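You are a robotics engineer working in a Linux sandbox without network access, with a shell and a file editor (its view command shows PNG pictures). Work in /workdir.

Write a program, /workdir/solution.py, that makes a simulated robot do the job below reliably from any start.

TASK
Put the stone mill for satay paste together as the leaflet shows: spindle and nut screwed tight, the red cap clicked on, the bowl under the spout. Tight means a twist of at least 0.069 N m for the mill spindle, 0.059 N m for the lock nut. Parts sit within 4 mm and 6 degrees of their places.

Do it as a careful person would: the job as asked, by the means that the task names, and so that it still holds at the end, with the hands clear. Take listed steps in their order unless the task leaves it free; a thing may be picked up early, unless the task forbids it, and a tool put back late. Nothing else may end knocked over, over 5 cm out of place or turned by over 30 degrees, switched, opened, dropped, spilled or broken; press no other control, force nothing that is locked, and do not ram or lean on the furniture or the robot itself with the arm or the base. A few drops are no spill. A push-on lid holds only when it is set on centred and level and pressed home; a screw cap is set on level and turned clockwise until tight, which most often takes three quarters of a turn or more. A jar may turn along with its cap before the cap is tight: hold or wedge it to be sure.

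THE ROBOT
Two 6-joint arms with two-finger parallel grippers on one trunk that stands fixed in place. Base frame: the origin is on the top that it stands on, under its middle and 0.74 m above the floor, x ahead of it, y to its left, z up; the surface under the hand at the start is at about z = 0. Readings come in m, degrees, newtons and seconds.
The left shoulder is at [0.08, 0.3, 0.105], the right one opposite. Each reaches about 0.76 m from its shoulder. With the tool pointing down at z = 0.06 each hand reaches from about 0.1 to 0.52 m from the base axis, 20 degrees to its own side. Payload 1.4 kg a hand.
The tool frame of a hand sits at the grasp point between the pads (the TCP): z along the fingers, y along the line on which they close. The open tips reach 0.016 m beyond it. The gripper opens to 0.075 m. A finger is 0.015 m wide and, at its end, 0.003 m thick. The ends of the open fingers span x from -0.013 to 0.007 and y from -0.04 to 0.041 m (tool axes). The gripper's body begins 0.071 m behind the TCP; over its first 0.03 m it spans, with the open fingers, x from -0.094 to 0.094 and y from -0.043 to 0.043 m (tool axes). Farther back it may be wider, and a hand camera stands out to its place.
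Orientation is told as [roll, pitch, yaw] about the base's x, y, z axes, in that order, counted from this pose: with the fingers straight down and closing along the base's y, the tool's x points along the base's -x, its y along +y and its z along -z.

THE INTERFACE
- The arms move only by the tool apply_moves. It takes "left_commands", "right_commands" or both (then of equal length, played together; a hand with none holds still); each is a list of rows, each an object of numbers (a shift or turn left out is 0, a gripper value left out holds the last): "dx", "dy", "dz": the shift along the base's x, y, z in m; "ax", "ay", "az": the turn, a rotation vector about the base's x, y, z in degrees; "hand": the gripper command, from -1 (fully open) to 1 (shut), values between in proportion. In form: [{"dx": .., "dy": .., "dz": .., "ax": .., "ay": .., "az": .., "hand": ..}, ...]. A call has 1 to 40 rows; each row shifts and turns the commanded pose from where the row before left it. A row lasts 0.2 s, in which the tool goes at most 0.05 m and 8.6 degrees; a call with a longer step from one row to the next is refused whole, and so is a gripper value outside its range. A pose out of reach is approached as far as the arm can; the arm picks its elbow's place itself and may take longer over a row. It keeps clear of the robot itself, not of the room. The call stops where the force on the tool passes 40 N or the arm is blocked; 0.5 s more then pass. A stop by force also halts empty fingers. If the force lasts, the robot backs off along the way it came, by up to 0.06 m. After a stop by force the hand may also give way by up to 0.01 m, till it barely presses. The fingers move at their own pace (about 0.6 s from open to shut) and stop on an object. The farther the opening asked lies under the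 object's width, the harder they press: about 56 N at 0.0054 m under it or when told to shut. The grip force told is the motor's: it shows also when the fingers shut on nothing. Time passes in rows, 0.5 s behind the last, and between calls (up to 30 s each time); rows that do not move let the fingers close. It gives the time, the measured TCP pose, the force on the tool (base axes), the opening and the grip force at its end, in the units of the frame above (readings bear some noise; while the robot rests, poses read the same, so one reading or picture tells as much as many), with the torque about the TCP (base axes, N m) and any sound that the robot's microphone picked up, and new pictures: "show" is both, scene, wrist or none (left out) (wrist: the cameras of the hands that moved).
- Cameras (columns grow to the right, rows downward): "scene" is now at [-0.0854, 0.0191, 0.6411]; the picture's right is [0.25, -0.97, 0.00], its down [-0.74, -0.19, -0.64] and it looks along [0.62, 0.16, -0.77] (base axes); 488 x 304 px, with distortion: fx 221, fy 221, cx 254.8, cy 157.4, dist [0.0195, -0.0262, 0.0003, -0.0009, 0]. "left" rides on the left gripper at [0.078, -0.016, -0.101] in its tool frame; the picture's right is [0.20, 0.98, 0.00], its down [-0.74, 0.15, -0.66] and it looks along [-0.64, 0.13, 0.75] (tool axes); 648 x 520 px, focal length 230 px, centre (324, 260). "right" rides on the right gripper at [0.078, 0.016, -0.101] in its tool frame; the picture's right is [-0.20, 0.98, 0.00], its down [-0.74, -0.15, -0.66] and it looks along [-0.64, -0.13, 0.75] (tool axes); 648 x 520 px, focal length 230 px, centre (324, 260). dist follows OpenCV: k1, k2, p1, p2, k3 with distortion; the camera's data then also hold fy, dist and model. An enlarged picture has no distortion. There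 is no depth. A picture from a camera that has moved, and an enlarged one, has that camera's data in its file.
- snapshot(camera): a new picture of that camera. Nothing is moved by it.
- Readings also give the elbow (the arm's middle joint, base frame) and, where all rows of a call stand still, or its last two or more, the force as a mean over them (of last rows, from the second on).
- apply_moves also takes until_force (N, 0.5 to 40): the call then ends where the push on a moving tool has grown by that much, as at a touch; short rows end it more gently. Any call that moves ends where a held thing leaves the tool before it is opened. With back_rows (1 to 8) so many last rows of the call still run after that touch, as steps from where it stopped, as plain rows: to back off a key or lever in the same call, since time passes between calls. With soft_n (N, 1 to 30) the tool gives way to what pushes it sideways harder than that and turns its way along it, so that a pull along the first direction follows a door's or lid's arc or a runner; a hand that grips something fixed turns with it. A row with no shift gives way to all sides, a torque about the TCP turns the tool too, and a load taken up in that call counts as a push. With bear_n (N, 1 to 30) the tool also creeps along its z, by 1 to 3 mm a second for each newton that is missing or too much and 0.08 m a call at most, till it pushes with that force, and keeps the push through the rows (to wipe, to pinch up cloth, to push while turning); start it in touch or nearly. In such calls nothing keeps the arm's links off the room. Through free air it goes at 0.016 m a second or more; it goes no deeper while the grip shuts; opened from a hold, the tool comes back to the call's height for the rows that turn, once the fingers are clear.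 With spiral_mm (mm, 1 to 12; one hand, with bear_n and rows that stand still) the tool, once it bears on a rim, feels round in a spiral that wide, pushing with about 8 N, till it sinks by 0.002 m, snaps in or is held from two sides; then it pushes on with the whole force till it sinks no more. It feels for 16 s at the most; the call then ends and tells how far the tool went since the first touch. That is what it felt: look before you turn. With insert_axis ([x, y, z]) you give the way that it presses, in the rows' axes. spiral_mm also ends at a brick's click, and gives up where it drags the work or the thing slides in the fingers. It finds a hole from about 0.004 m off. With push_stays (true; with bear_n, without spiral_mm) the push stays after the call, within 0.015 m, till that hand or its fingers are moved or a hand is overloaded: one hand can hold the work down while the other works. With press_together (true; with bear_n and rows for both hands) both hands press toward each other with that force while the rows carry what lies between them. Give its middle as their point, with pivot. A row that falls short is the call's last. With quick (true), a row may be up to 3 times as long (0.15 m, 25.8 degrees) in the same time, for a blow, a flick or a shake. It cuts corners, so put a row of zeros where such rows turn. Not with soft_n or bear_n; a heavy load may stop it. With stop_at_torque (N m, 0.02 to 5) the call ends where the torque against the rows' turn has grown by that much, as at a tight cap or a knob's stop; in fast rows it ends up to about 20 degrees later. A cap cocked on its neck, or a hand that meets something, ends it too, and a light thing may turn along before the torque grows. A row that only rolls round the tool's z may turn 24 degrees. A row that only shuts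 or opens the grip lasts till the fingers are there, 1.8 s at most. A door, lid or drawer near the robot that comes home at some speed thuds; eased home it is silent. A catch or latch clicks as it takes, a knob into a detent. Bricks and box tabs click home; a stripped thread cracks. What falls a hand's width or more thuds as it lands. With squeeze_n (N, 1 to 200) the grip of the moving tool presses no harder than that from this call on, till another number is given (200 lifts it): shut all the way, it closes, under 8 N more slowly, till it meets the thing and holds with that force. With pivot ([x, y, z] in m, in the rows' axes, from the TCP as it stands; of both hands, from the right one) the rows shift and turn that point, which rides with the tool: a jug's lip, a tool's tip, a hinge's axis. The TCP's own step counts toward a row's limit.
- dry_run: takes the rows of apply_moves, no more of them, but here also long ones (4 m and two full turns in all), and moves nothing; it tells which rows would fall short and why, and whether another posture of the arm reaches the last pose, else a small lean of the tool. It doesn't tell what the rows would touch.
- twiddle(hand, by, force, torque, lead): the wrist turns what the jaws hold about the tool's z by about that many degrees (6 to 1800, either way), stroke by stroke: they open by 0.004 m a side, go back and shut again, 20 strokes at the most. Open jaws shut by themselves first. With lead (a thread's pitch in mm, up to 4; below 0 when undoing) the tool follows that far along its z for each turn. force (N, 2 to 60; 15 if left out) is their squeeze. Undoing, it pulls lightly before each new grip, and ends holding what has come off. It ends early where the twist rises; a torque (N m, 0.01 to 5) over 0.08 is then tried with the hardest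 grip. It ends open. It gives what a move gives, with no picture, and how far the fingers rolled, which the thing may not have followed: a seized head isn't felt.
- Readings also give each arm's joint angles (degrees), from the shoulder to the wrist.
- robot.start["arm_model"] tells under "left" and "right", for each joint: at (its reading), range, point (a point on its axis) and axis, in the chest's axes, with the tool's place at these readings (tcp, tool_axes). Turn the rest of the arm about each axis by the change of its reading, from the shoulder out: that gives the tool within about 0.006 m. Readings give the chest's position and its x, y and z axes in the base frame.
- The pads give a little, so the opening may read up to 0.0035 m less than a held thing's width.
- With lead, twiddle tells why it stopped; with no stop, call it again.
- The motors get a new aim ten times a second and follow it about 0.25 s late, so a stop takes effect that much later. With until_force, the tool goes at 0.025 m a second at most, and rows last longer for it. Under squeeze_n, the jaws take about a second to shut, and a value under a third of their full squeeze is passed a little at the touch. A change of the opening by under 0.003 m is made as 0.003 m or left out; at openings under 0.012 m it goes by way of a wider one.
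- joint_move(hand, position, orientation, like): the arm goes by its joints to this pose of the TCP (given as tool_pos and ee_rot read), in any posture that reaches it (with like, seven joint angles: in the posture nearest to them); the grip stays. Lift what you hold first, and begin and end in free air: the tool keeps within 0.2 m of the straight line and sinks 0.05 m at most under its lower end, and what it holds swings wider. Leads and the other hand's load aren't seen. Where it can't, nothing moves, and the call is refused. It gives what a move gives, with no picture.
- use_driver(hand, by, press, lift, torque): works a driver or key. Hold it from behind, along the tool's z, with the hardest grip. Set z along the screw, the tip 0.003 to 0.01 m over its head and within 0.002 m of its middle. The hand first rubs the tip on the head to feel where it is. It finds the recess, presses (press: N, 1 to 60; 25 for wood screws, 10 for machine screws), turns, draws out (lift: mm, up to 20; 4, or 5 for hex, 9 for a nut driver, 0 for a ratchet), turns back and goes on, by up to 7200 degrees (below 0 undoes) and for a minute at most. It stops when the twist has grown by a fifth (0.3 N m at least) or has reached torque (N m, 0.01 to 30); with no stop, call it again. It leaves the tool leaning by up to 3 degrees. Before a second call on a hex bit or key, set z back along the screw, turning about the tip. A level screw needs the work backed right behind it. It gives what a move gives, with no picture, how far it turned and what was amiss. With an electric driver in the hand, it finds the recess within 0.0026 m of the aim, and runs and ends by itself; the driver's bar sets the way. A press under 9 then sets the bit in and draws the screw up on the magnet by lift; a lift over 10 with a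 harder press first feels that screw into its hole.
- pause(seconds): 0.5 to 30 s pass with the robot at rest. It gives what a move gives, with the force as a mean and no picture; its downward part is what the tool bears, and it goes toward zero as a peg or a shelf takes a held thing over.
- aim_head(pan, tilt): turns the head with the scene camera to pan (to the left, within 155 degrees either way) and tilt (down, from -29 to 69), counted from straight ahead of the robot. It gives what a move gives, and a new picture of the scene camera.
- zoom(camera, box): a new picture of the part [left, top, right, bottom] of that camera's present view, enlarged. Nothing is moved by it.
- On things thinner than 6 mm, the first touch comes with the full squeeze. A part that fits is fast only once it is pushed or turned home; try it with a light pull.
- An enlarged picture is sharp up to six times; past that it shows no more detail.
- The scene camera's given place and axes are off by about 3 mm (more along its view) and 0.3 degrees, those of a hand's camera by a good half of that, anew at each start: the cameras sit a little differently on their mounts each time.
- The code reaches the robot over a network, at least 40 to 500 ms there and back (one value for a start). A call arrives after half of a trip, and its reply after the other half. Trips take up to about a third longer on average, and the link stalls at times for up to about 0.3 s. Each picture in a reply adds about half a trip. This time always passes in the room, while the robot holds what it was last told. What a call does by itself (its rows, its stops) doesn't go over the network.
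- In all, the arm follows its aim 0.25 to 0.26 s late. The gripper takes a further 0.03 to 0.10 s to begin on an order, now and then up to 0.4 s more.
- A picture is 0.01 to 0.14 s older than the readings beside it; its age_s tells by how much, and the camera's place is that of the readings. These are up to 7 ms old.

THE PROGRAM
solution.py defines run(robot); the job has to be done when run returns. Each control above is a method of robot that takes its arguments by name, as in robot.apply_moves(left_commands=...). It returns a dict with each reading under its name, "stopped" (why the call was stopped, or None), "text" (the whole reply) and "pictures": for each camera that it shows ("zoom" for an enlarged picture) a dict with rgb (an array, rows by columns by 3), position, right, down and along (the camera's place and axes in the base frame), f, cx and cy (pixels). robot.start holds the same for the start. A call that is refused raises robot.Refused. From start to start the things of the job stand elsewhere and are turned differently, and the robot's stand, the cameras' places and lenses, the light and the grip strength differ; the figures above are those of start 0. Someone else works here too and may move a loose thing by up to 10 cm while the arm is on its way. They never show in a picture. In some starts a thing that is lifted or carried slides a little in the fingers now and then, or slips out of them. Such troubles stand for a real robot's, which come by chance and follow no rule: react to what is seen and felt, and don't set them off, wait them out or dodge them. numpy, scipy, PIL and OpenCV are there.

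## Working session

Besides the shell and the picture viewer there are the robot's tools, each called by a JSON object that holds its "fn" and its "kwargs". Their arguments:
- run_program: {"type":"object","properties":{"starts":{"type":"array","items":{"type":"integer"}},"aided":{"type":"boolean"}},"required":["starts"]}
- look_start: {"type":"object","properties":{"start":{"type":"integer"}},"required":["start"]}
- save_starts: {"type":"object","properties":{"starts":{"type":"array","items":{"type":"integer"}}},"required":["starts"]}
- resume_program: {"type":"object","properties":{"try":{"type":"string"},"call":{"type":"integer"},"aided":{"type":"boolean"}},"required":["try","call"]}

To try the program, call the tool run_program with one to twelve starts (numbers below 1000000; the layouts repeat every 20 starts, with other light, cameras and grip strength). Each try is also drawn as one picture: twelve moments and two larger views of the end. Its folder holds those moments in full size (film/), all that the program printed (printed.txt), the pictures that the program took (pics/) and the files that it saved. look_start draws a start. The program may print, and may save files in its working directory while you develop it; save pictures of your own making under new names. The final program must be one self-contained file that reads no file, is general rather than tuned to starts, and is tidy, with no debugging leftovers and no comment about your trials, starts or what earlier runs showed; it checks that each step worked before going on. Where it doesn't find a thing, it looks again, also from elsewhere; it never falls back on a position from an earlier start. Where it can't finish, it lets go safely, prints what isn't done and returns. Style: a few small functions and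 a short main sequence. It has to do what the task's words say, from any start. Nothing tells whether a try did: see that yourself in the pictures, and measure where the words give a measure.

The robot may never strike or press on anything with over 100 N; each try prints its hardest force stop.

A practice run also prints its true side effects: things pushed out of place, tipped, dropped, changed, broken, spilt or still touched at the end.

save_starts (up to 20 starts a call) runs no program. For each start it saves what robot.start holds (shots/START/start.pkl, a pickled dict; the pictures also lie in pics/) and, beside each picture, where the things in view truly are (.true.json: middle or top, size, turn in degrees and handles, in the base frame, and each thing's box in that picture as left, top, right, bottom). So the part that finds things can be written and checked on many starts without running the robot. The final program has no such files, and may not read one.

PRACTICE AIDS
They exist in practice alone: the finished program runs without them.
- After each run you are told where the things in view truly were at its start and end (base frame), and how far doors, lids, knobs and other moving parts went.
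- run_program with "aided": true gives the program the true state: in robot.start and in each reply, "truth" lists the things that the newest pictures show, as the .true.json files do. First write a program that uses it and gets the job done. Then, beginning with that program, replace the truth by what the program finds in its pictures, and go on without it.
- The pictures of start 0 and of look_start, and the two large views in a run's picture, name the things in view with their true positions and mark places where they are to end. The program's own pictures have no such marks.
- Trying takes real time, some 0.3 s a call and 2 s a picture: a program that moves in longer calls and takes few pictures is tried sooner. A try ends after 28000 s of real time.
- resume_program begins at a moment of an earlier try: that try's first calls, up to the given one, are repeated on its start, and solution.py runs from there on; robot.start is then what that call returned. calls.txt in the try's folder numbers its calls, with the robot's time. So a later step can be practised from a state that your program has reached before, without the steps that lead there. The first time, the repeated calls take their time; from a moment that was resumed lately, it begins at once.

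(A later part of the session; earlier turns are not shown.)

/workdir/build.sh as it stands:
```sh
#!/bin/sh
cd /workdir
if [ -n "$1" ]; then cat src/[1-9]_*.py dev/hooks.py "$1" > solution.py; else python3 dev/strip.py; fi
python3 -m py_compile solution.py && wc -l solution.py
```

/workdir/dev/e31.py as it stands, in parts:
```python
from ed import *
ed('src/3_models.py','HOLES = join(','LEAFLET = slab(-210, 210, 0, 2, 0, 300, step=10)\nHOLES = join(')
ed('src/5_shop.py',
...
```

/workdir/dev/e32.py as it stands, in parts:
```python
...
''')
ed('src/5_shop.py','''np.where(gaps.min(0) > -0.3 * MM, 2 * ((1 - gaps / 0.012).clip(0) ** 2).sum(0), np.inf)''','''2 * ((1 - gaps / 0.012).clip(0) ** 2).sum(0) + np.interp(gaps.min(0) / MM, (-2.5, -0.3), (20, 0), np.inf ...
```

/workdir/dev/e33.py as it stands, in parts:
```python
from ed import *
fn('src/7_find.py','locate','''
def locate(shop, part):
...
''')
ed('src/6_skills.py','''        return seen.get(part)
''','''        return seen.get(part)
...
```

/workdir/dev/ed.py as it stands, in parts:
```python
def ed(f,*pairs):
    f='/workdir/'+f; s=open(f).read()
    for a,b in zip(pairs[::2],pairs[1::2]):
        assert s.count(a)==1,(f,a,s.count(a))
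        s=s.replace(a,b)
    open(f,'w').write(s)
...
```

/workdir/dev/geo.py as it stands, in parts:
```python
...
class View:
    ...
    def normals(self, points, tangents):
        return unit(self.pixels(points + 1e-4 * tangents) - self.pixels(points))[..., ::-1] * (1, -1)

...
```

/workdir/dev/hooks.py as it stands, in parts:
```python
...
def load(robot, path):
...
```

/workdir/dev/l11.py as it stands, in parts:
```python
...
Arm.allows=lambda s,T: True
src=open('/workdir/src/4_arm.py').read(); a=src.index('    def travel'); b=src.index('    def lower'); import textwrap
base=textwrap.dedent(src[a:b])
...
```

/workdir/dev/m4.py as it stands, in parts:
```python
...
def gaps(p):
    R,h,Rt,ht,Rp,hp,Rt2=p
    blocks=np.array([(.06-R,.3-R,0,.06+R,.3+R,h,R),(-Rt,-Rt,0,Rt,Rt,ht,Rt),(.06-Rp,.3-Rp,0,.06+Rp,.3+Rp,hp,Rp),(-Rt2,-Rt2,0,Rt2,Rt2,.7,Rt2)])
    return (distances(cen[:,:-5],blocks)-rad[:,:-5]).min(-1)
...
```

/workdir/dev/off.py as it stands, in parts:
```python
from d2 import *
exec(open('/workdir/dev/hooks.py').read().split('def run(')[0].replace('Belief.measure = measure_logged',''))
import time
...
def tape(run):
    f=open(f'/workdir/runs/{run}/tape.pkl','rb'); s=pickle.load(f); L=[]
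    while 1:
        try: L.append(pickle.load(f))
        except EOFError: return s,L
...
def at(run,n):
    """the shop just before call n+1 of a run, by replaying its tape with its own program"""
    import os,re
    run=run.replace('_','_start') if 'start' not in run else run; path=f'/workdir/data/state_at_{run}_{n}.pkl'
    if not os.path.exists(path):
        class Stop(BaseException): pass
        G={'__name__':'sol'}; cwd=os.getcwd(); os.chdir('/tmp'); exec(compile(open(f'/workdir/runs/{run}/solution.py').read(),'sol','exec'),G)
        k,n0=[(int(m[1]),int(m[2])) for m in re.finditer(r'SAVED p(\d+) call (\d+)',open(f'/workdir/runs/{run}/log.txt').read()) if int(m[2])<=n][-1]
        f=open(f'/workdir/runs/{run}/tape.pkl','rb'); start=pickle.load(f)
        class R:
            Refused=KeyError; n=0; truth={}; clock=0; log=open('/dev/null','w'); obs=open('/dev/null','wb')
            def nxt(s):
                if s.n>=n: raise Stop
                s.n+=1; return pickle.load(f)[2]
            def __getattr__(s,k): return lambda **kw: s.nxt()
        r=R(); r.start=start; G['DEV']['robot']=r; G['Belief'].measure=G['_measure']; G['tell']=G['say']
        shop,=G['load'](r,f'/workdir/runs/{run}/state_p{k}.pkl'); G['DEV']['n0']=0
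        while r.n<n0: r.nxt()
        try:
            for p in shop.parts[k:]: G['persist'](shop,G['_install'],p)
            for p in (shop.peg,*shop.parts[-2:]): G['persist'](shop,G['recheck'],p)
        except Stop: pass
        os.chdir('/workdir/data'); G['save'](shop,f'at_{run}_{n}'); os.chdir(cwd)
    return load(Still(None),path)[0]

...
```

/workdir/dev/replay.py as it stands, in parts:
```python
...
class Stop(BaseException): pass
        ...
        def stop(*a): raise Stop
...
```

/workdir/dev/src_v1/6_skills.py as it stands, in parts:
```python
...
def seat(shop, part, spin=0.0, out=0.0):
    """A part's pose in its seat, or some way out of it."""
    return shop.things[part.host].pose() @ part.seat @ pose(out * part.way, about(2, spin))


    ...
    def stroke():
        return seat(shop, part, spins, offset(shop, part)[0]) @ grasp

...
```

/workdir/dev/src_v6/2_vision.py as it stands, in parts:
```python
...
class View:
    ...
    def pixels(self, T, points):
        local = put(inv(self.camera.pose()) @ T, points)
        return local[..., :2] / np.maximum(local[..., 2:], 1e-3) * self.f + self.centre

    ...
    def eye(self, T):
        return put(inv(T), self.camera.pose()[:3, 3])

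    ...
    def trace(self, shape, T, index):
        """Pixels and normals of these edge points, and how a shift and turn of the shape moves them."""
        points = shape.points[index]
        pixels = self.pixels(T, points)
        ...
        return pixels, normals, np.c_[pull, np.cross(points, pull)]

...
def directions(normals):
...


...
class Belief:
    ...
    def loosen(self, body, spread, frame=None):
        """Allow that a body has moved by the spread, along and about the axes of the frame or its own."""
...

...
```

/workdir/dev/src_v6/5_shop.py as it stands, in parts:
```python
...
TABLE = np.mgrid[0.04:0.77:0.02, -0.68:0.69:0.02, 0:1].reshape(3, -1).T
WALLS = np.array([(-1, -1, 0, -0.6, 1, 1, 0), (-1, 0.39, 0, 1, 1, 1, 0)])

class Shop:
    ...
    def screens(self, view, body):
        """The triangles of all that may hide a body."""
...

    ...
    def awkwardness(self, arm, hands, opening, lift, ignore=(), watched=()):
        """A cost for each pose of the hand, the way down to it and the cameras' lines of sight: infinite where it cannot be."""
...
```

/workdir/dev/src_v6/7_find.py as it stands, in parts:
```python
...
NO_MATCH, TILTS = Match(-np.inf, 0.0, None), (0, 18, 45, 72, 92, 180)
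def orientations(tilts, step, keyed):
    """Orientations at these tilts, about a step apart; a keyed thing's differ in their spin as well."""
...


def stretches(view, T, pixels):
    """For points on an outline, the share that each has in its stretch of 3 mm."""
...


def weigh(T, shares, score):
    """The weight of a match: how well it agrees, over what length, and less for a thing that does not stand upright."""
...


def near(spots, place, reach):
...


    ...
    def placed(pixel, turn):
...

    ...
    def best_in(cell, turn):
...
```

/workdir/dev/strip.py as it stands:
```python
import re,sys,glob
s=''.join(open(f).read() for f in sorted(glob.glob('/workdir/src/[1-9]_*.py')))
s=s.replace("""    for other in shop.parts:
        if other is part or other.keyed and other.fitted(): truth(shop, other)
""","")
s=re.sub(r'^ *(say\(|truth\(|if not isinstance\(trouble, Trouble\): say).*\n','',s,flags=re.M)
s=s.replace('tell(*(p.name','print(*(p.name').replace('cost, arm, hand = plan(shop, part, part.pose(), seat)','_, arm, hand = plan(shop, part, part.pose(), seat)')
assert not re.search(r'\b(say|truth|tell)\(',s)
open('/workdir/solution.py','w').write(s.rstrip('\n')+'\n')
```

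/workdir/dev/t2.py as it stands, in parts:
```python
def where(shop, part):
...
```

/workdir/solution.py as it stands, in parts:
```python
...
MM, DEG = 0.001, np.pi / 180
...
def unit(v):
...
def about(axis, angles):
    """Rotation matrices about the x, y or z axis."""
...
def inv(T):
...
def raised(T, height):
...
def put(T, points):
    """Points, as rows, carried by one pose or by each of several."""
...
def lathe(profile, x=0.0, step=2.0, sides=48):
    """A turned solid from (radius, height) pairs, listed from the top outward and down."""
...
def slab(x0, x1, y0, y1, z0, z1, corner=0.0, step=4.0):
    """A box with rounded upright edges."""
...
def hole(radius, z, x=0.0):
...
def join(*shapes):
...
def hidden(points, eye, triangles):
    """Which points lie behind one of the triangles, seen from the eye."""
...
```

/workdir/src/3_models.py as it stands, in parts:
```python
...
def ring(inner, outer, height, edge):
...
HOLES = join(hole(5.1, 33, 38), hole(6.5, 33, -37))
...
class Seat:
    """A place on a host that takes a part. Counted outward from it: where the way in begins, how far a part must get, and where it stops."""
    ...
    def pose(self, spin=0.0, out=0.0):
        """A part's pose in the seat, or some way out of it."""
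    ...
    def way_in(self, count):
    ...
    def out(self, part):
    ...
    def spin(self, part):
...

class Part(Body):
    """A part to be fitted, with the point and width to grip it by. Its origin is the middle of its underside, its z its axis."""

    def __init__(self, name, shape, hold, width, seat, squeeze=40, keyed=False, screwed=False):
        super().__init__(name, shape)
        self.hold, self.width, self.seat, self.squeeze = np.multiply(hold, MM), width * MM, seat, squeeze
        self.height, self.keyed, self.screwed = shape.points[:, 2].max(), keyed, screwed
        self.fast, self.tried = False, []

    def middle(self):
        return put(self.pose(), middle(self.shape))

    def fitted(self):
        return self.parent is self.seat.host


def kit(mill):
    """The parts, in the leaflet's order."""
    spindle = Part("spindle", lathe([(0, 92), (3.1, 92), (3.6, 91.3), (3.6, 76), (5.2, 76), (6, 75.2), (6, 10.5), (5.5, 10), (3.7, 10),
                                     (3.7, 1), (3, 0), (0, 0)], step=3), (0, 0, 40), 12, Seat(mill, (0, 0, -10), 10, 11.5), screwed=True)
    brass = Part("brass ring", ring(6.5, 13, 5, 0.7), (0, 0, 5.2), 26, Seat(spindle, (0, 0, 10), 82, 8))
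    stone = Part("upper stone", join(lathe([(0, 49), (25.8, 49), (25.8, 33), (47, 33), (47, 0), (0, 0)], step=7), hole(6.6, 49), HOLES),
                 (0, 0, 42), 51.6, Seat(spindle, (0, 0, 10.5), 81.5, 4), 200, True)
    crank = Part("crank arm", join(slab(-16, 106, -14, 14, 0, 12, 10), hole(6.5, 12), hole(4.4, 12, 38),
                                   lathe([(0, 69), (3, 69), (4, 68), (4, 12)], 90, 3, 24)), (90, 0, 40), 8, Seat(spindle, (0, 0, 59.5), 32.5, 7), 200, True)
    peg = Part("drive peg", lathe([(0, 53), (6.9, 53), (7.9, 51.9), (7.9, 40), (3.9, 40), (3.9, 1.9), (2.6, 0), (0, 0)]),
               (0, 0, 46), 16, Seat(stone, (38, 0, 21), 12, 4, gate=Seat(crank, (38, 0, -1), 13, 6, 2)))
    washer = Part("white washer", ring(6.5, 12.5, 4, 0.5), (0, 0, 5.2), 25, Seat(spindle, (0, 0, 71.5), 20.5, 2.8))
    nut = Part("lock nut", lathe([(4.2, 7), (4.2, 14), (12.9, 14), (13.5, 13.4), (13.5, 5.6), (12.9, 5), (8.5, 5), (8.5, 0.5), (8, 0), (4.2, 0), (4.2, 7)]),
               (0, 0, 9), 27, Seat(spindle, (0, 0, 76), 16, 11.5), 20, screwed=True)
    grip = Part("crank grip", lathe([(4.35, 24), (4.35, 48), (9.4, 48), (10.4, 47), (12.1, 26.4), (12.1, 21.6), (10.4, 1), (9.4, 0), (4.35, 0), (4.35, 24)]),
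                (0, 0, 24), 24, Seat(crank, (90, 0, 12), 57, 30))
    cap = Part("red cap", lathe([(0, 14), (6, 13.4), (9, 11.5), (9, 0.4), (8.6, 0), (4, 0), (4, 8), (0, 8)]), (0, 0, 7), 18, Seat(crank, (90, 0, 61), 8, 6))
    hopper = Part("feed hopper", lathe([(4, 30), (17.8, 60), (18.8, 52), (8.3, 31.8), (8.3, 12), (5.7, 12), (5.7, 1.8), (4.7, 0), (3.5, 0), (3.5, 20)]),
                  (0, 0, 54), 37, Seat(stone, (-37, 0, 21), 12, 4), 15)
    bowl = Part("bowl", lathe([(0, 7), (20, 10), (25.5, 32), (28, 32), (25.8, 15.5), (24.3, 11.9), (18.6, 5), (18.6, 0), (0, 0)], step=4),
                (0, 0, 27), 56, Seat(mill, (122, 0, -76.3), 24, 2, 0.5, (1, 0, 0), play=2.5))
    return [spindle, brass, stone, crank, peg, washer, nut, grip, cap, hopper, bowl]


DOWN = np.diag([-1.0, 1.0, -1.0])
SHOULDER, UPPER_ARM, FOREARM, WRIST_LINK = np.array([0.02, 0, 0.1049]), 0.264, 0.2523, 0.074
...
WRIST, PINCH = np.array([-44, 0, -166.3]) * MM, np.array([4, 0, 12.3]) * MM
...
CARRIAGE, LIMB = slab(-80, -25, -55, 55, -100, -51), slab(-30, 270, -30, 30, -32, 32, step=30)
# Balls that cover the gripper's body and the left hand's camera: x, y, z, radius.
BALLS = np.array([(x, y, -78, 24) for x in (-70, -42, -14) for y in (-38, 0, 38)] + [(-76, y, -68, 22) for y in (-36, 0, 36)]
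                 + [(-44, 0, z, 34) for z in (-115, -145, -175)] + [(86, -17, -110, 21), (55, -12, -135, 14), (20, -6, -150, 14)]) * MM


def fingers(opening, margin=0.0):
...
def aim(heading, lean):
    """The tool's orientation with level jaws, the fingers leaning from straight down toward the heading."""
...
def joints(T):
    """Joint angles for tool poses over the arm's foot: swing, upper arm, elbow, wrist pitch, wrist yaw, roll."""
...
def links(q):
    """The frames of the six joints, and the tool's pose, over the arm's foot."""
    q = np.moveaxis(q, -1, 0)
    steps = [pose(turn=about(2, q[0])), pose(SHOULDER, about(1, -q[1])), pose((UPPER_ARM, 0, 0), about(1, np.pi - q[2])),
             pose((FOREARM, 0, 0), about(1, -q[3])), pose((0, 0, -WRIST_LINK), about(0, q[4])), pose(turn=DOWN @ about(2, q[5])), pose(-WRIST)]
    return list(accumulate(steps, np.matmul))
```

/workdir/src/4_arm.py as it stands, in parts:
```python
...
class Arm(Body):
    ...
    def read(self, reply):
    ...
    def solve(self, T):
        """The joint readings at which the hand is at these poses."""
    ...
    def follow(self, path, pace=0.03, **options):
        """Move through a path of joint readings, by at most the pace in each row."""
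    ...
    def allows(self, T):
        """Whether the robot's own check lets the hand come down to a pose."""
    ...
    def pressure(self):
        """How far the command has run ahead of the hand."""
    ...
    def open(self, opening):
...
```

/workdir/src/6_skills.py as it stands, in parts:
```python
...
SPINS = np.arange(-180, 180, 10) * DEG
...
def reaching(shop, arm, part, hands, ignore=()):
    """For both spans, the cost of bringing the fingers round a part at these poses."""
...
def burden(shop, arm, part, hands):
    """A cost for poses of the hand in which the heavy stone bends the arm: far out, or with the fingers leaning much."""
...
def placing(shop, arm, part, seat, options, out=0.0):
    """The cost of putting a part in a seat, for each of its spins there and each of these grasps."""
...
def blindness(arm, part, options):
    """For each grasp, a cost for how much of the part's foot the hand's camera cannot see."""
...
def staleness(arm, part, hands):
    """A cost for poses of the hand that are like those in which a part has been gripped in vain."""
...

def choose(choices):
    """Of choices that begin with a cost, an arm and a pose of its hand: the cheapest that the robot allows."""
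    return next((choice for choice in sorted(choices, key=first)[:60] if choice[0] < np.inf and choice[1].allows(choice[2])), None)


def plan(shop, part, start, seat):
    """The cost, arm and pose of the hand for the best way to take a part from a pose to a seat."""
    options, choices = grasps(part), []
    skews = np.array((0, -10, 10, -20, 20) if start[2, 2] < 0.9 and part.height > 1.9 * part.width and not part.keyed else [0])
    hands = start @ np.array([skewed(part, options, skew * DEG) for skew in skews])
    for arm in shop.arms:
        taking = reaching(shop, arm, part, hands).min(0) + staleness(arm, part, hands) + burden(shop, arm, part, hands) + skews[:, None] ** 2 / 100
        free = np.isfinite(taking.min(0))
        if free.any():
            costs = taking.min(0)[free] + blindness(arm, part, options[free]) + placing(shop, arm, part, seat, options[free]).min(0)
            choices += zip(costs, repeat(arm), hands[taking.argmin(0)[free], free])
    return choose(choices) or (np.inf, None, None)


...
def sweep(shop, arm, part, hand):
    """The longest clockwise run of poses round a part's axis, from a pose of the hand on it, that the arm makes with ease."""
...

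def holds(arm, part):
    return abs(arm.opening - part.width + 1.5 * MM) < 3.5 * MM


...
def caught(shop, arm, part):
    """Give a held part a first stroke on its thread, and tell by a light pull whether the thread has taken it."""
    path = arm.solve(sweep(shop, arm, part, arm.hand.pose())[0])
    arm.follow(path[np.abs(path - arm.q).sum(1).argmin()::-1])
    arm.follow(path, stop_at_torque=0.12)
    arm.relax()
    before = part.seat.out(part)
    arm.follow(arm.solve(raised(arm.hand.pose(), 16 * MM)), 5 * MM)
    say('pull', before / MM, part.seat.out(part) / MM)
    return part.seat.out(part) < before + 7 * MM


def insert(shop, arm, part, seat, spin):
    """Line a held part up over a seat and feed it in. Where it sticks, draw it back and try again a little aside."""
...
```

```bash
cd /workdir; cp solution.py /tmp/before.py; awk 'length($0)>130 && $0 !~ /^ *say\(/ {print FILENAME":"FNR": "$0}' src/*.py | cut -c5-
```

```text
2_vision.py:129:         votes = sum(maps[d, v:v + margin, u:u + margin] for d, (u, v) in zip(directions(view.trace(shape, poses[k], index)[1]), origins))
3_models.py:22:     """A place on a host that takes a part. Counted outward from it: where the way in begins, how far a part must get, and where it stops."""
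3_models.py:55: TINTS = {"spindle": [(-0.25, -0.06, 0.06), (-0.25, -0.13, 0.24)], "brass ring": (-0.4, 0.09, -0.6), "upper stone": (-0.2, -0.13, 0.18),
3_models.py:56:          "crank arm": (-0.4, 0.13, 0.1), "drive peg": (-0.3, 0.08, -0.22), "white washer": (0.35, -0.14, 0.2), "lock nut": (0, -0.15, 0.2),
3_models.py:57:          "crank grip": (-0.3, 0.1, -0.23), "red cap": (-0.4, 0.52, 0.12), "feed hopper": (-0.8, 0.5, -0.2), "bowl": (-0.25, -0.13, 0.35)}
3_models.py:78:     spindle = Part("spindle", lathe([(0, 92), (3.1, 92), (3.6, 91.3), (3.6, 76), (5.2, 76), (6, 75.2), (6, 10.5), (5.5, 10), (3.7, 10),
3_models.py:79:                                      (3.7, 1), (3, 0), (0, 0)], step=3), (0, 0, 40), 12, Seat(mill, (0, 0, -10), 10, 11.5), screwed=True)
3_models.py:81:     stone = Part("upper stone", join(lathe([(0, 49), (25.8, 49), (25.8, 33), (47, 33), (47, 0), (0, 0)], step=7), hole(6.6, 49), HOLES),
3_models.py:84:                                    lathe([(0, 69), (3, 69), (4, 68), (4, 12)], 90, 3, 24)), (90, 0, 40), 8, Seat(spindle, (0, 0, 59.5), 32.5, 7), 200, True)
3_models.py:88:     nut = Part("lock nut", lathe([(4.2, 7), (4.2, 14), (12.9, 14), (13.5, 13.4), (13.5, 5.6), (12.9, 5), (8.5, 5), (8.5, 0.5), (8, 0), (4.2, 0), (4.2, 7)]),
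3_models.py:90:     grip = Part("crank grip", lathe([(4.35, 24), (4.35, 48), (9.4, 48), (10.4, 47), (12.1, 26.4), (12.1, 21.6), (10.4, 1), (9.4, 0), (4.35, 0), (4.35, 24)]),
3_models.py:92:     cap = Part("red cap", lathe([(0, 14), (6, 13.4), (9, 11.5), (9, 0.4), (8.6, 0), (4, 0), (4, 8), (0, 8)]), (0, 0, 7), 18, Seat(crank, (90, 0, 61), 8, 6))
3_models.py:93:     hopper = Part("feed hopper", lathe([(4, 30), (17.8, 60), (18.8, 52), (8.3, 31.8), (8.3, 12), (5.7, 12), (5.7, 1.8), (4.7, 0), (3.5, 0), (3.5, 20)]),
3_models.py:95:     bowl = Part("bowl", lathe([(0, 7), (20, 10), (25.5, 32), (28, 32), (25.8, 15.5), (24.3, 11.9), (18.6, 5), (18.6, 0), (0, 0)], step=4),
3_models.py:107: FINGER = np.array([(16.2, -3.3, 0, 2.7), (7.8, -11.9, 0, 4.3), (-10.9, -28.8, 0.85, 7.5), (-52.7, -66.2, 3.45, 25.1), (-58, -66, 4, 25.5)])
3_models.py:111:                  + [(-44, 0, z, 34) for z in (-115, -145, -175)] + [(86, -17, -110, 21), (55, -12, -135, 14), (20, -6, -150, 14)]) * MM
3_models.py:127:         balls += [(x, side * (opening / MM / 2 + near + radius), z, radius) for x in np.linspace(back + radius, 7 - radius, 4) for side in (1, -1)]
3_models.py:153:              pose((FOREARM, 0, 0), about(1, -q[3])), pose((0, 0, -WRIST_LINK), about(0, q[4])), pose(turn=DOWN @ about(2, q[5])), pose(-WRIST)]
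4_arm.py:64:         """A cost for postures near the joints' limits, stretched or with a twisted wrist; infinite beyond the limits or the table's side."""
4_arm.py:86:         self.sent = pose(self.sent[:3, 3] + poses[-1, :3, 3] - poses[0, :3, 3], poses[-1, :3, :3] @ poses[0, :3, :3].T @ self.sent[:3, :3])
5_shop.py:53:         boxes = [size * np.array([(u, v), (u + 0.24, v + 0.24)]) for v in (0.23, 0.46, 0.69) for u in (0.035, 0.265, 0.495, 0.725)]
5_shop.py:83:         robot = np.array([(-0.07, -0.07, 0, 0.07, 0.07, 0.7, 0.07), (-0.01, -0.37, 0, 0.13, -0.23, 0.15, 0.07), (-0.01, 0.23, 0, 0.13, 0.37, 0.15, 0.07),
5_shop.py:84:                           (-0.1, y - 0.07, 0, 0.15, y + 0.07, 0.5, 0), (0.1, y - 0.1, 0.27, 0.42, y + 0.1, 0.55, 0), (-2, -2, -1, 2, 2, 0, 0)])
5_shop.py:106:         _, distinct, same = np.unique(np.round(hands.reshape(-1, 16) * 2000 + 0.123), axis=0, return_index=True, return_inverse=True)
5_shop.py:114:             cost[free] += 2 * ((1 - gaps / 0.012).clip(0) ** 2).sum(0) + np.interp(gaps.min(0) / MM, (-2.5, -0.3), (20, 0), np.inf)
5_shop.py:115:             sight = np.linspace(put(raised(poses[free], 0.3 * lift), arm.camera.local[:3, 3]), put(poses[free], PINCH), 21, axis=1)[:, 2:16]
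6_skills.py:14:     return pose(part.hold, Rotation.from_rotvec(np.cross(options[:, :3, 1], (0, 0, angle))).as_matrix()) @ pose(-part.hold) @ options
6_skills.py:48:         cost = np.maximum(cost, shop.awkwardness(arm, hands, part.width + 0.012, lift, [part], foot) + burden(shop, arm, part, hands))
6_skills.py:55:     lost = hidden(points, camera[:3, 3], join(CARRIAGE, fingers(part.width, 2)).triangles) | (unit(put(inv(camera), points))[:, 2] < 0.72)
6_skills.py:66:     return next((choice for choice in sorted(choices, key=first)[:60] if choice[0] < np.inf and choice[1].allows(choice[2])), None)
6_skills.py:75:         taking = reaching(shop, arm, part, hands).min(0) + staleness(arm, part, hands) + burden(shop, arm, part, hands) + skews[:, None] ** 2 / 100
6_skills.py:78:             costs = taking.min(0)[free] + blindness(arm, part, options[free]) + placing(shop, arm, part, seat, options[free]).min(0)
6_skills.py:129:     tints = view.tints(T, points[~hidden(put(T, points), view.camera.pose()[:3, 3], np.concatenate(shop.screens(view, shop.board)))])
6_skills.py:135:     misses = [(((tints - view.camera.wood - tint) / ((0.3, 0.05, 0.06) + 0.2 * np.abs(tint))) ** 2).sum(-1) for tint in np.atleast_2d(TINTS[part.name])]
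6_skills.py:184:         shop.belief.loosen(shop.crank, (0, 0, 0, 0.4, 1 if shop.nut.fitted() else 3, 0), shop.crank.pose() @ pose((25.8 * MM, 0, 0)))
6_skills.py:353:         if "snap" in arm.heard or seat.out(part) < seat.home and (seat is not part.seat or not part.screwed or caught(shop, arm, part)):
6_skills.py:378:     while "snap" not in arm.heard and -arm.pressure()[2] < 0.09 and np.linalg.norm((cap.pose() - cap.seat.pose())[:3, 3]) < 9 * MM:
6_skills.py:379:         reply = arm.follow([arm.solve(cap.seat.pose(cap.seat.spin(cap), cap.seat.out(cap) - 6 * MM) @ inv(cap.local))] * 3, 3 * MM)
6_skills.py:420:         choices += [(*sweep(shop, arm, part, pose(pinch, aim(heading, lean * DEG)) @ pose(-PINCH)), arm) for lean in range(25, 75, 5)]
6_skills.py:427:         stops = stops + 1 if "torque" in str(arm.follow(arm.solve(part.pose() @ stroke[1:]), stop_at_torque=0.12)["stopped"]) else 0
7_find.py:9:     return np.concatenate([about(2, np.arange(0, 360, step / (keyed or abs(np.sin(tilt * DEG)) + 1e-3)) * DEG) @ about(0, tilt * DEG) for tilt in tilts])
7_find.py:14:     _, same, counts = np.unique(pixels * np.linalg.norm(view.eye(T)) / view.f // (3 * MM), axis=0, return_inverse=True, return_counts=True)
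7_find.py:32:     maps = np.array([np.pad(np.where(view.open[::stride, ::stride], m - 0.5 * cv2.blur(m, (15, 15)), 0.35), 2 * half) for m in maps])
7_find.py:54:         return weigh(T, stretches(view, T, view.pixels(T, shape.points[index])), votes.max() - 0.25), placed((cell + (u, v) - half) * stride, turn)
7_find.py:58:         if hope[v + half:v + 3 * half, u + half:u + 3 * half].sum() > 10 and near(spots, put(placed((u * stride, v * stride), turns[0]), centre), 0.08).any():
7_find.py:59:             best = [pair for pair in (best_in(np.array((u, v)), turn) for turn in turns) if near(spots, put(pair[1], centre), 0.03).any()]
7_find.py:73:     taken = any(np.linalg.norm(other.middle() - put(poses[k], middle(part.shape))) < 16 * MM for other in shop.parts if other.placed and other is not part)
7_find.py:90:     worst = np.linalg.eigvals(np.linalg.solve(normals.T * shares @ normals + 0.2 * np.eye(2), normals.T * shares * agreement @ normals)).real.min()
7_find.py:128:     turns = orientations((0, 105, -105), 10, True) if part is shop.crank else orientations(TILTS[:1 if part.keyed else None], 20, False)
7_find.py:132:         starts += [T @ pose(turn=turn) for T in part.seat.way_in(3 if part.keyed else 16) for turn in about(2, SPINS[::1 if part.keyed else 99])]
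7_find.py:210:             seen[seen] = ~hidden(spots[seen], camera[:3, 3], np.r_[screens, put(hands[k], join(CARRIAGE, fingers(arm.opening, 4)).triangles)])
8_main.py:91:     steps = [(prepare,), *[(install, part) for part in shop.parts], *[(recheck, part) for part in (shop.peg, shop.hopper, shop.bowl)]]
```

```bash
cd /workdir; export OMP_NUM_THREADS=1 OPENBLAS_NUM_THREADS=1; cp -r src dev/src_v7; cat > /tmp/e.py <<'E'
import sys; sys.path.insert(0,'/workdir/dev')
from ed import *
ed('src/2_vision.py',
"""        votes = sum(maps[d, v:v + margin, u:u + margin] for d, (u, v) in zip(directions(view.trace(shape, poses[k], index)[1]), origins))
""","""        normals = view.trace(shape, poses[k], index)[1]
        votes = sum(maps[d, v:v + margin, u:u + margin] for d, (u, v) in zip(directions(normals), origins))
""")
s=open('/workdir/src/3_models.py').read()
a,b=s.index('TINTS = {'),s.index('class Part')
s=s[:a]+'''TINTS = {"spindle": [(-0.25, -0.06, 0.06), (-0.25, -0.13, 0.24)], "brass ring": (-0.4, 0.09, -0.6),
         "upper stone": (-0.2, -0.13, 0.18), "crank arm": (-0.4, 0.13, 0.1), "drive peg": (-0.3, 0.08, -0.22),
         "white washer": (0.35, -0.14, 0.2), "lock nut": (0, -0.15, 0.2), "crank grip": (-0.3, 0.1, -0.23),
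         "red cap": (-0.4, 0.52, 0.12), "feed hopper": (-0.8, 0.5, -0.2), "bowl": (-0.25, -0.13, 0.35)}
SHAPES = {
    "spindle": lathe([(0, 92), (3.1, 92), (3.6, 91.3), (3.6, 76), (5.2, 76), (6, 75.2), (6, 10.5), (5.5, 10), (3.7, 10),
                      (3.7, 1), (3, 0), (0, 0)], step=3),
    "brass ring": ring(6.5, 13, 5, 0.7),
    "upper stone": join(lathe([(0, 49), (25.8, 49), (25.8, 33), (47, 33), (47, 0), (0, 0)], step=7), hole(6.6, 49), HOLES),
    "crank arm": join(slab(-16, 106, -14, 14, 0, 12, 10), hole(6.5, 12), hole(4.4, 12, 38),
                      lathe([(0, 69), (3, 69), (4, 68), (4, 12)], 90, 3, 24)),
    "drive peg": lathe([(0, 53), (6.9, 53), (7.9, 51.9), (7.9, 40), (3.9, 40), (3.9, 1.9), (2.6, 0), (0, 0)]),
    "white washer": ring(6.5, 12.5, 4, 0.5),
    "lock nut": lathe([(4.2, 7), (4.2, 14), (12.9, 14), (13.5, 13.4), (13.5, 5.6), (12.9, 5), (8.5, 5), (8.5, 0.5), (8, 0),
                       (4.2, 0), (4.2, 7)]),
    "crank grip": lathe([(4.35, 24), (4.35, 48), (9.4, 48), (10.4, 47), (12.1, 26.4), (12.1, 21.6), (10.4, 1), (9.4, 0),
                         (4.35, 0), (4.35, 24)]),
    "red cap": lathe([(0, 14), (6, 13.4), (9, 11.5), (9, 0.4), (8.6, 0), (4, 0), (4, 8), (0, 8)]),
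    "feed hopper": lathe([(4, 30), (17.8, 60), (18.8, 52), (8.3, 31.8), (8.3, 12), (5.7, 12), (5.7, 1.8), (4.7, 0), (3.5, 0),
                          (3.5, 20)]),
    "bowl": lathe([(0, 7), (20, 10), (25.5, 32), (28, 32), (25.8, 15.5), (24.3, 11.9), (18.6, 5), (18.6, 0), (0, 0)], step=4)}


'''+s[b:]
a,b=s.index('    spindle = Part('),s.index('    return [spindle, brass')
s=s[:a]+'''    spindle = Part("spindle", (0, 0, 40), 12, Seat(mill, (0, 0, -10), 10, 11.5), screwed=True)
    brass = Part("brass ring", (0, 0, 5.2), 26, Seat(spindle, (0, 0, 10), 82, 8))
    stone = Part("upper stone", (0, 0, 42), 51.6, Seat(spindle, (0, 0, 10.5), 81.5, 4), squeeze=200, keyed=True)
    crank = Part("crank arm", (90, 0, 40), 8, Seat(spindle, (0, 0, 59.5), 32.5, 7), squeeze=200, keyed=True)
    peg = Part("drive peg", (0, 0, 46), 16, Seat(stone, (38, 0, 21), 12, 4, gate=Seat(crank, (38, 0, -1), 13, 6, 2)))
    washer = Part("white washer", (0, 0, 5.2), 25, Seat(spindle, (0, 0, 71.5), 20.5, 2.8))
    nut = Part("lock nut", (0, 0, 9), 27, Seat(spindle, (0, 0, 76), 16, 11.5), squeeze=20, screwed=True)
    grip = Part("crank grip", (0, 0, 24), 24, Seat(crank, (90, 0, 12), 57, 30))
    cap = Part("red cap", (0, 0, 7), 18, Seat(crank, (90, 0, 61), 8, 6))
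    hopper = Part("feed hopper", (0, 0, 54), 37, Seat(stone, (-37, 0, 21), 12, 4), squeeze=15)
    bowl = Part("bowl", (0, 0, 27), 56, Seat(mill, (122, 0, -76.3), 24, 2, 0.5, (1, 0, 0), play=2.5))
'''+s[b:]
open('/workdir/src/3_models.py','w').write(s)
ed('src/3_models.py',
'''    """A place on a host that takes a part. Counted outward from it: where the way in begins, how far a part must get, and where it stops."""
''','''    """A place on a host that takes a part.

    Counted outward from it, the way in begins at the entry, a part must get as far as home, and is fed no farther than the stop.
    """
''',
'''    """A part to be fitted, with the point and width to grip it by. Its origin is the middle of its underside, its z its axis."""

    def __init__(self, name, shape, hold, width, seat, squeeze=40, keyed=False, screwed=False):
        super().__init__(name, shape)
''','''    """A part to be fitted, with the point and width to grip it by. Its origin is the middle of its underside, its z its axis."""

    def __init__(self, name, hold, width, seat, squeeze=40, keyed=False, screwed=False):
        super().__init__(name, SHAPES[name])
''',"self.screwed = shape.points","self.screwed = self.shape.points",
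"(-10.9, -28.8, 0.85, 7.5), (-52.7","(-10.9, -28.8, 0.85, 7.5),\n                   (-52.7",
"""BALLS = np.array([(x, y, -78, 24) for x in (-70, -42, -14) for y in (-38, 0, 38)] + [(-76, y, -68, 22) for y in (-36, 0, 36)]
                 + [(-44, 0, z, 34) for z in (-115, -145, -175)] + [(86,""","""BALLS = np.array([(x, y, -78, 24) for x in (-70, -42, -14) for y in (-38, 0, 38)]
                 + [(-76, y, -68, 22) for y in (-36, 0, 36)] + [(-44, 0, z, 34) for z in (-115, -145, -175)]
                 + [(86,""",
"z, radius) for x in np.linspace(back","z, radius)\n                  for x in np.linspace(back",
"""    steps = [pose(turn=about(2, q[0])), pose(SHOULDER, about(1, -q[1])), pose((UPPER_ARM, 0, 0), about(1, np.pi - q[2])),
             pose((FOREARM, 0, 0), about(1, -q[3])), pose((0, 0, -WRIST_LINK), about(0, q[4])), pose(turn=DOWN""","""    steps = [pose(turn=about(2, q[0])), pose(SHOULDER, about(1, -q[1])), pose((UPPER_ARM, 0, 0), about(1, np.pi - q[2])),
             pose((FOREARM, 0, 0), about(1, -q[3])), pose((0, 0, -WRIST_LINK), about(0, q[4])),
             pose(turn=DOWN""")
ed('src/4_arm.py',
'''"""A cost for postures near the joints' limits, stretched or with a twisted wrist; infinite beyond the limits or the table's side."""''',
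'''"""A cost for postures near the joints' limits, stretched or with a twisted wrist; infinite beyond the limits."""''',
"""        self.sent = pose(self.sent[:3, 3] + poses[-1, :3, 3] - poses[0, :3, 3], poses[-1, :3, :3] @ poses[0, :3, :3].T @ self.sent[:3, :3])
""","""        turn = poses[-1, :3, :3] @ poses[0, :3, :3].T
        self.sent = pose(self.sent[:3, 3] + poses[-1, :3, 3] - poses[0, :3, 3], turn @ self.sent[:3, :3])
""")
ed('src/5_shop.py',
"(u + 0.24, v + 0.24)]) for v in","(u + 0.24, v + 0.24)])\n                 for v in",
"""        robot = np.array([(-0.07, -0.07, 0, 0.07, 0.07, 0.7, 0.07), (-0.01, -0.37, 0, 0.13, -0.23, 0.15, 0.07), (-0.01, 0.23, 0, 0.13, 0.37, 0.15, 0.07),
                          (-0.1, y - 0.07, 0, 0.15, y + 0.07, 0.5, 0), (0.1, y - 0.1, 0.27, 0.42, y + 0.1, 0.55, 0), (-2, -2, -1, 2, 2, 0, 0)])
        solids = [(np.eye(4), robot)]
""","""        other_arm = [(-0.1, y - 0.07, 0, 0.15, y + 0.07, 0.5, 0), (0.1, y - 0.1, 0.27, 0.42, y + 0.1, 0.55, 0)]
        solids = [(np.eye(4), np.r_[STAND, other_arm])]
""",
"WALLS = np.array(","""# Blocks, as two corners and a rounding: the table with the robot's trunk and feet, and the walls in the board's frame.
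STAND = np.array([(-2, -2, -1, 2, 2, 0, 0), (-0.07, -0.07, 0, 0.07, 0.07, 0.7, 0.07),
                  (-0.01, -0.37, 0, 0.13, -0.23, 0.15, 0.07), (-0.01, 0.23, 0, 0.13, 0.37, 0.15, 0.07)])
WALLS = np.array(""",
"""        _, distinct, same = np.unique(np.round(hands.reshape(-1, 16) * 2000 + 0.123), axis=0, return_index=True, return_inverse=True)
""","""        rounded = np.round(hands.reshape(-1, 16) * 2000 + 0.123)
        _, distinct, same = np.unique(rounded, axis=0, return_index=True, return_inverse=True)
""",
"""            cost[free] += 2 * ((1 - gaps / 0.012).clip(0) ** 2).sum(0) + np.interp(gaps.min(0) / MM, (-2.5, -0.3), (20, 0), np.inf)
            sight = np.linspace(put(raised(poses[free], 0.3 * lift), arm.camera.local[:3, 3]), put(poses[free], PINCH), 21, axis=1)[:, 2:16]
""","""            grazing = np.interp(gaps.min(0) / MM, (-2.5, -0.3), (20, 0), np.inf)
            cost[free] += 2 * ((1 - gaps / 0.012).clip(0) ** 2).sum(0) + grazing
            lens = put(raised(poses[free], 0.3 * lift), arm.camera.local[:3, 3])
            sight = np.linspace(lens, put(poses[free], PINCH), 21, axis=1)[:, 2:16]
""")
ed('src/6_skills.py',
"""    return pose(part.hold, Rotation.from_rotvec(np.cross(options[:, :3, 1], (0, 0, angle))).as_matrix()) @ pose(-part.hold) @ options
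""","""    turns = Rotation.from_rotvec(np.cross(options[:, :3, 1], (0, 0, angle))).as_matrix()
    return pose(part.hold, turns) @ pose(-part.hold) @ options
""",
"""        cost = np.maximum(cost, shop.awkwardness(arm, hands, part.width + 0.012, lift, [part], foot) + burden(shop, arm, part, hands))
""","""        awkward = shop.awkwardness(arm, hands, part.width + 0.012, lift, [part], foot)
        cost = np.maximum(cost, awkward + burden(shop, arm, part, hands))
""",
"""    lost = hidden(points, camera[:3, 3], join(CARRIAGE, fingers(part.width, 2)).triangles) | (unit(put(inv(camera), points))[:, 2] < 0.72)
""","""    lost = hidden(points, camera[:3, 3], join(CARRIAGE, fingers(part.width, 2)).triangles)
    lost |= unit(put(inv(camera), points))[:, 2] < 0.72
""",
'''def choose(choices):
    """Of choices that begin with a cost, an arm and a pose of its hand: the cheapest that the robot allows."""
    return next((choice for choice in sorted(choices, key=first)[:60] if choice[0] < np.inf and choice[1].allows(choice[2])), None)
''','''def choose(choices):
    """Of choices of a cost, an arm and a pose of its hand: the cheapest that the robot allows."""
    for cost, arm, hand in sorted(choices, key=first)[:60]:
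        if cost < np.inf and arm.allows(hand):
            return cost, arm, hand
    return np.inf, None, None
''',"choose(choices) or (np.inf, None, None)","choose(choices)",
"""        taking = reaching(shop, arm, part, hands).min(0) + staleness(arm, part, hands) + burden(shop, arm, part, hands) + skews[:, None] ** 2 / 100
""","""        taking = reaching(shop, arm, part, hands).min(0) + staleness(arm, part, hands) + burden(shop, arm, part, hands)
        taking += skews[:, None] ** 2 / 100
""",
"""            costs = taking.min(0)[free] + blindness(arm, part, options[free]) + placing(shop, arm, part, seat, options[free]).min(0)
""","""            costs = taking.min(0)[free] + blindness(arm, part, options[free])
            costs += placing(shop, arm, part, seat, options[free]).min(0)
""",
"""    tints = view.tints(T, points[~hidden(put(T, points), view.camera.pose()[:3, 3], np.concatenate(shop.screens(view, shop.board)))])
""","""    covered = hidden(put(T, points), view.camera.pose()[:3, 3], np.concatenate(shop.screens(view, shop.board)))
    tints = view.tints(T, points[~covered])
""",
"** 2).sum(-1) for tint in np.atleast_2d","** 2).sum(-1)\n              for tint in np.atleast_2d",
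"""        shop.belief.loosen(shop.crank, (0, 0, 0, 0.4, 1 if shop.nut.fitted() else 3, 0), shop.crank.pose() @ pose((25.8 * MM, 0, 0)))
""","""        edge = shop.crank.pose() @ pose((25.8 * MM, 0, 0))
        shop.belief.loosen(shop.crank, (0, 0, 0, 0.4, 1 if shop.nut.fitted() else 3, 0), edge)
""",
"""        if "snap" in arm.heard or seat.out(part) < seat.home and (seat is not part.seat or not part.screwed or caught(shop, arm, part)):
""","""        threaded = part.screwed and seat is part.seat
        if "snap" in arm.heard or seat.out(part) < seat.home and (not threaded or caught(shop, arm, part)):
""",
"""    while "snap" not in arm.heard and -arm.pressure()[2] < 0.09 and np.linalg.norm((cap.pose() - cap.seat.pose())[:3, 3]) < 9 * MM:
        reply = arm.follow([arm.solve(cap.seat.pose(cap.seat.spin(cap), cap.seat.out(cap) - 6 * MM) @ inv(cap.local))] * 3, 3 * MM)
""","""    seat = cap.seat
    while "snap" not in arm.heard and -arm.pressure()[2] < 0.09 and np.linalg.norm((cap.pose() - seat.pose())[:3, 3]) < 9 * MM:
        reply = arm.follow([arm.solve(seat.pose(seat.spin(cap), seat.out(cap) - 6 * MM) @ inv(cap.local))] * 3, 3 * MM)
""",
"""        choices += [(*sweep(shop, arm, part, pose(pinch, aim(heading, lean * DEG)) @ pose(-PINCH)), arm) for lean in range(25, 75, 5)]
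""","""        for lean in range(25, 75, 5):
            choices.append((*sweep(shop, arm, part, pose(pinch, aim(heading, lean * DEG)) @ pose(-PINCH)), arm))
""",
"""        stops = stops + 1 if "torque" in str(arm.follow(arm.solve(part.pose() @ stroke[1:]), stop_at_torque=0.12)["stopped"]) else 0
""","""        reply = arm.follow(arm.solve(part.pose() @ stroke[1:]), stop_at_torque=TWIST)
        stops = stops + 1 if "torque" in str(reply["stopped"]) else 0
""","arm.follow(path, stop_at_torque=0.12)","arm.follow(path, stop_at_torque=TWIST)",
"def holds(arm, part):","TWIST = 0.12  # N m, well over what the spindle and the nut need to be tight\n\n\ndef holds(arm, part):")
ed('src/7_find.py',
"""    return np.concatenate([about(2, np.arange(0, 360, step / (keyed or abs(np.sin(tilt * DEG)) + 1e-3)) * DEG) @ about(0, tilt * DEG) for tilt in tilts])
""","""    steps = [step / (keyed or abs(np.sin(tilt * DEG)) + 1e-3) for tilt in tilts]
    return np.concatenate([about(2, np.arange(0, 360, step) * DEG) @ about(0, tilt * DEG) for tilt, step in zip(tilts, steps)])
""",
"""    _, same, counts = np.unique(pixels * np.linalg.norm(view.eye(T)) / view.f // (3 * MM), axis=0, return_inverse=True, return_counts=True)
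""","""    cells = pixels * np.linalg.norm(view.eye(T)) / view.f // (3 * MM)
    _, same, counts = np.unique(cells, axis=0, return_inverse=True, return_counts=True)
""",
"""    maps = np.array([np.pad(np.where(view.open[::stride, ::stride], m - 0.5 * cv2.blur(m, (15, 15)), 0.35), 2 * half) for m in maps])
""","""    maps = [np.where(view.open[::stride, ::stride], layer - 0.5 * cv2.blur(layer, (15, 15)), 0.35) for layer in maps]
    maps = np.array([np.pad(layer, 2 * half) for layer in maps])
""",
"""        return weigh(T, stretches(view, T, view.pixels(T, shape.points[index])), votes.max() - 0.25), placed((cell + (u, v) - half) * stride, turn)
""","""        weight = weigh(T, stretches(view, T, view.pixels(T, shape.points[index])), votes.max() - 0.25)
        return weight, placed((cell + (u, v) - half) * stride, turn)

    def on_spots(T, reach):
        return near(spots, put(T, centre), reach).any()
""",
"""        if hope[v + half:v + 3 * half, u + half:u + 3 * half].sum() > 10 and near(spots, put(placed((u * stride, v * stride), turns[0]), centre), 0.08).any():
            best = [pair for pair in (best_in(np.array((u, v)), turn) for turn in turns) if near(spots, put(pair[1], centre), 0.03).any()]
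""","""        cell = np.array((u, v))
        if hope[v + half:v + 3 * half, u + half:u + 3 * half].sum() > 10 and on_spots(placed(cell * stride, turns[0]), 0.08):
            best = [(weight, T) for weight, T in (best_in(cell, turn) for turn in turns) if on_spots(T, 0.03)]
""",
"""    taken = any(np.linalg.norm(other.middle() - put(poses[k], middle(part.shape))) < 16 * MM for other in shop.parts if other.placed and other is not part)
""","""    place = put(poses[k], middle(part.shape))
    taken = any(np.linalg.norm(other.middle() - place) < 16 * MM for other in shop.parts if other.placed and other is not part)
""",
"""    worst = np.linalg.eigvals(np.linalg.solve(normals.T * shares @ normals + 0.2 * np.eye(2), normals.T * shares * agreement @ normals)).real.min()
""","""    weighted = normals.T * shares
    worst = np.linalg.eigvals(np.linalg.solve(weighted @ normals + 0.2 * np.eye(2), weighted * agreement @ normals)).real.min()
""",
"""    turns = orientations((0, 105, -105), 10, True) if part is shop.crank else orientations(TILTS[:1 if part.keyed else None], 20, False)
""","""    if part is shop.crank:
        turns = orientations((0, 105, -105), 10, True)
    else:
        turns = orientations([0] if part.keyed else TILTS, 20, False)
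""",
"""        starts += [T @ pose(turn=turn) for T in part.seat.way_in(3 if part.keyed else 16) for turn in about(2, SPINS[::1 if part.keyed else 99])]
""","""        depths, spins = (3, SPINS) if part.keyed else (16, SPINS[:1])
        starts += [T @ pose(turn=turn) for T in part.seat.way_in(depths) for turn in about(2, spins)]
""",
"""            seen[seen] = ~hidden(spots[seen], camera[:3, 3], np.r_[screens, put(hands[k], join(CARRIAGE, fingers(arm.opening, 4)).triangles)])
""","""            gripper = put(hands[k], join(CARRIAGE, fingers(arm.opening, 4)).triangles)
            seen[seen] = ~hidden(spots[seen], camera[:3, 3], np.r_[screens, gripper])
""")
ed('src/8_main.py',
"""    steps = [(prepare,), *[(install, part) for part in shop.parts], *[(recheck, part) for part in (shop.peg, shop.hopper, shop.bowl)]]
""","""    steps = [(prepare,)] + [(install, part) for part in shop.parts]
    steps += [(recheck, part) for part in (shop.peg, shop.hopper, shop.bowl)]
""")
E
python3 /tmp/e.py && ./build.sh && awk 'length($0)>130' solution.py | wc -l
cat > dev/same.py <<'E'
# replay a tape with a program; report the first call that differs
import sys,pickle,numpy as np,time
src=open(sys.argv[1]).read()
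for a,b in eval(sys.argv[3]) if len(sys.argv)>3 else []:
    assert src.count(a)==1,a; src=src.replace(a,b)
G={'__name__':'sol'}; exec(compile(src,'sol','exec'),G)
f=open(f'/workdir/runs/{sys.argv[2]}/tape.pkl','rb'); start=pickle.load(f)
def flat(x):
    if isinstance(x,dict): return [v for k in sorted(x) for v in flat(x[k])]
    if isinstance(x,(list,tuple)): return [v for y in x for v in flat(y)]
    return [] if isinstance(x,str) else [float(x)]
class R:
    Refused=KeyError; n=0; bad=0
    def __getattr__(s,k):
        def call(**kw):
            name,old,r=pickle.load(f); s.n+=1; a,b=flat(kw),flat(old)
            if name!=k or len(a)!=len(b) or (a and np.abs(np.subtract(a,b)).max()>1e-4):
                print('differs at',s.n,name,k,len(a),len(b),np.abs(np.subtract(a,b)).max() if len(a)==len(b) and a else ''); s.bad+=1
                if s.bad>3: sys.exit()
            return r
        return call
r=R(); r.start=start; t=time.time(); G['run'](r); print('calls',r.n,'%.0fs'%(time.time()-t))
E
cat > /tmp/rev.txt <<'E'
[("-83, -118], [140, 165, 160, 164, 83","-88, -118], [140, 165, 160, 164, 88"),("-68, 22)","-68, 20)"),("57, 30))","57, 6))"),("joints(here @ inv(self.sent) @ here)","2 * self.q - joints(self.sent)"),("max(0.004, seat.entry - seat.out(part) + 0.008)","(seat.entry - seat.out(part) + 0.008)"),("seat.entry + 0.011","9"),("- shop.peg.fitted() *","- 0 *"),("hands[-2:]","hands[-1:]"),("1.1 * DEG)","1.5 * DEG)")]
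E
(python3 dev/same.py solution.py 032_start68 "$(cat /tmp/rev.txt)" > /tmp/s1.txt 2>&1 &  python3 dev/same.py solution.py 032_start97 "$(cat /tmp/rev.txt)" > /tmp/s2.txt 2>&1; wait); cat /tmp/s1.txt /tmp/s2.txt
```

```text
1724 solution.py
0
drive peg: the arm met something
The mill is put together.
calls 1430 192s
The mill is put together.
calls 1217 167s
```

```bash
cd /workdir; ./build.sh; cp -r src dev/src_v8; cp solution.py dev/final_v8.py
```

```text
1724 solution.py
```

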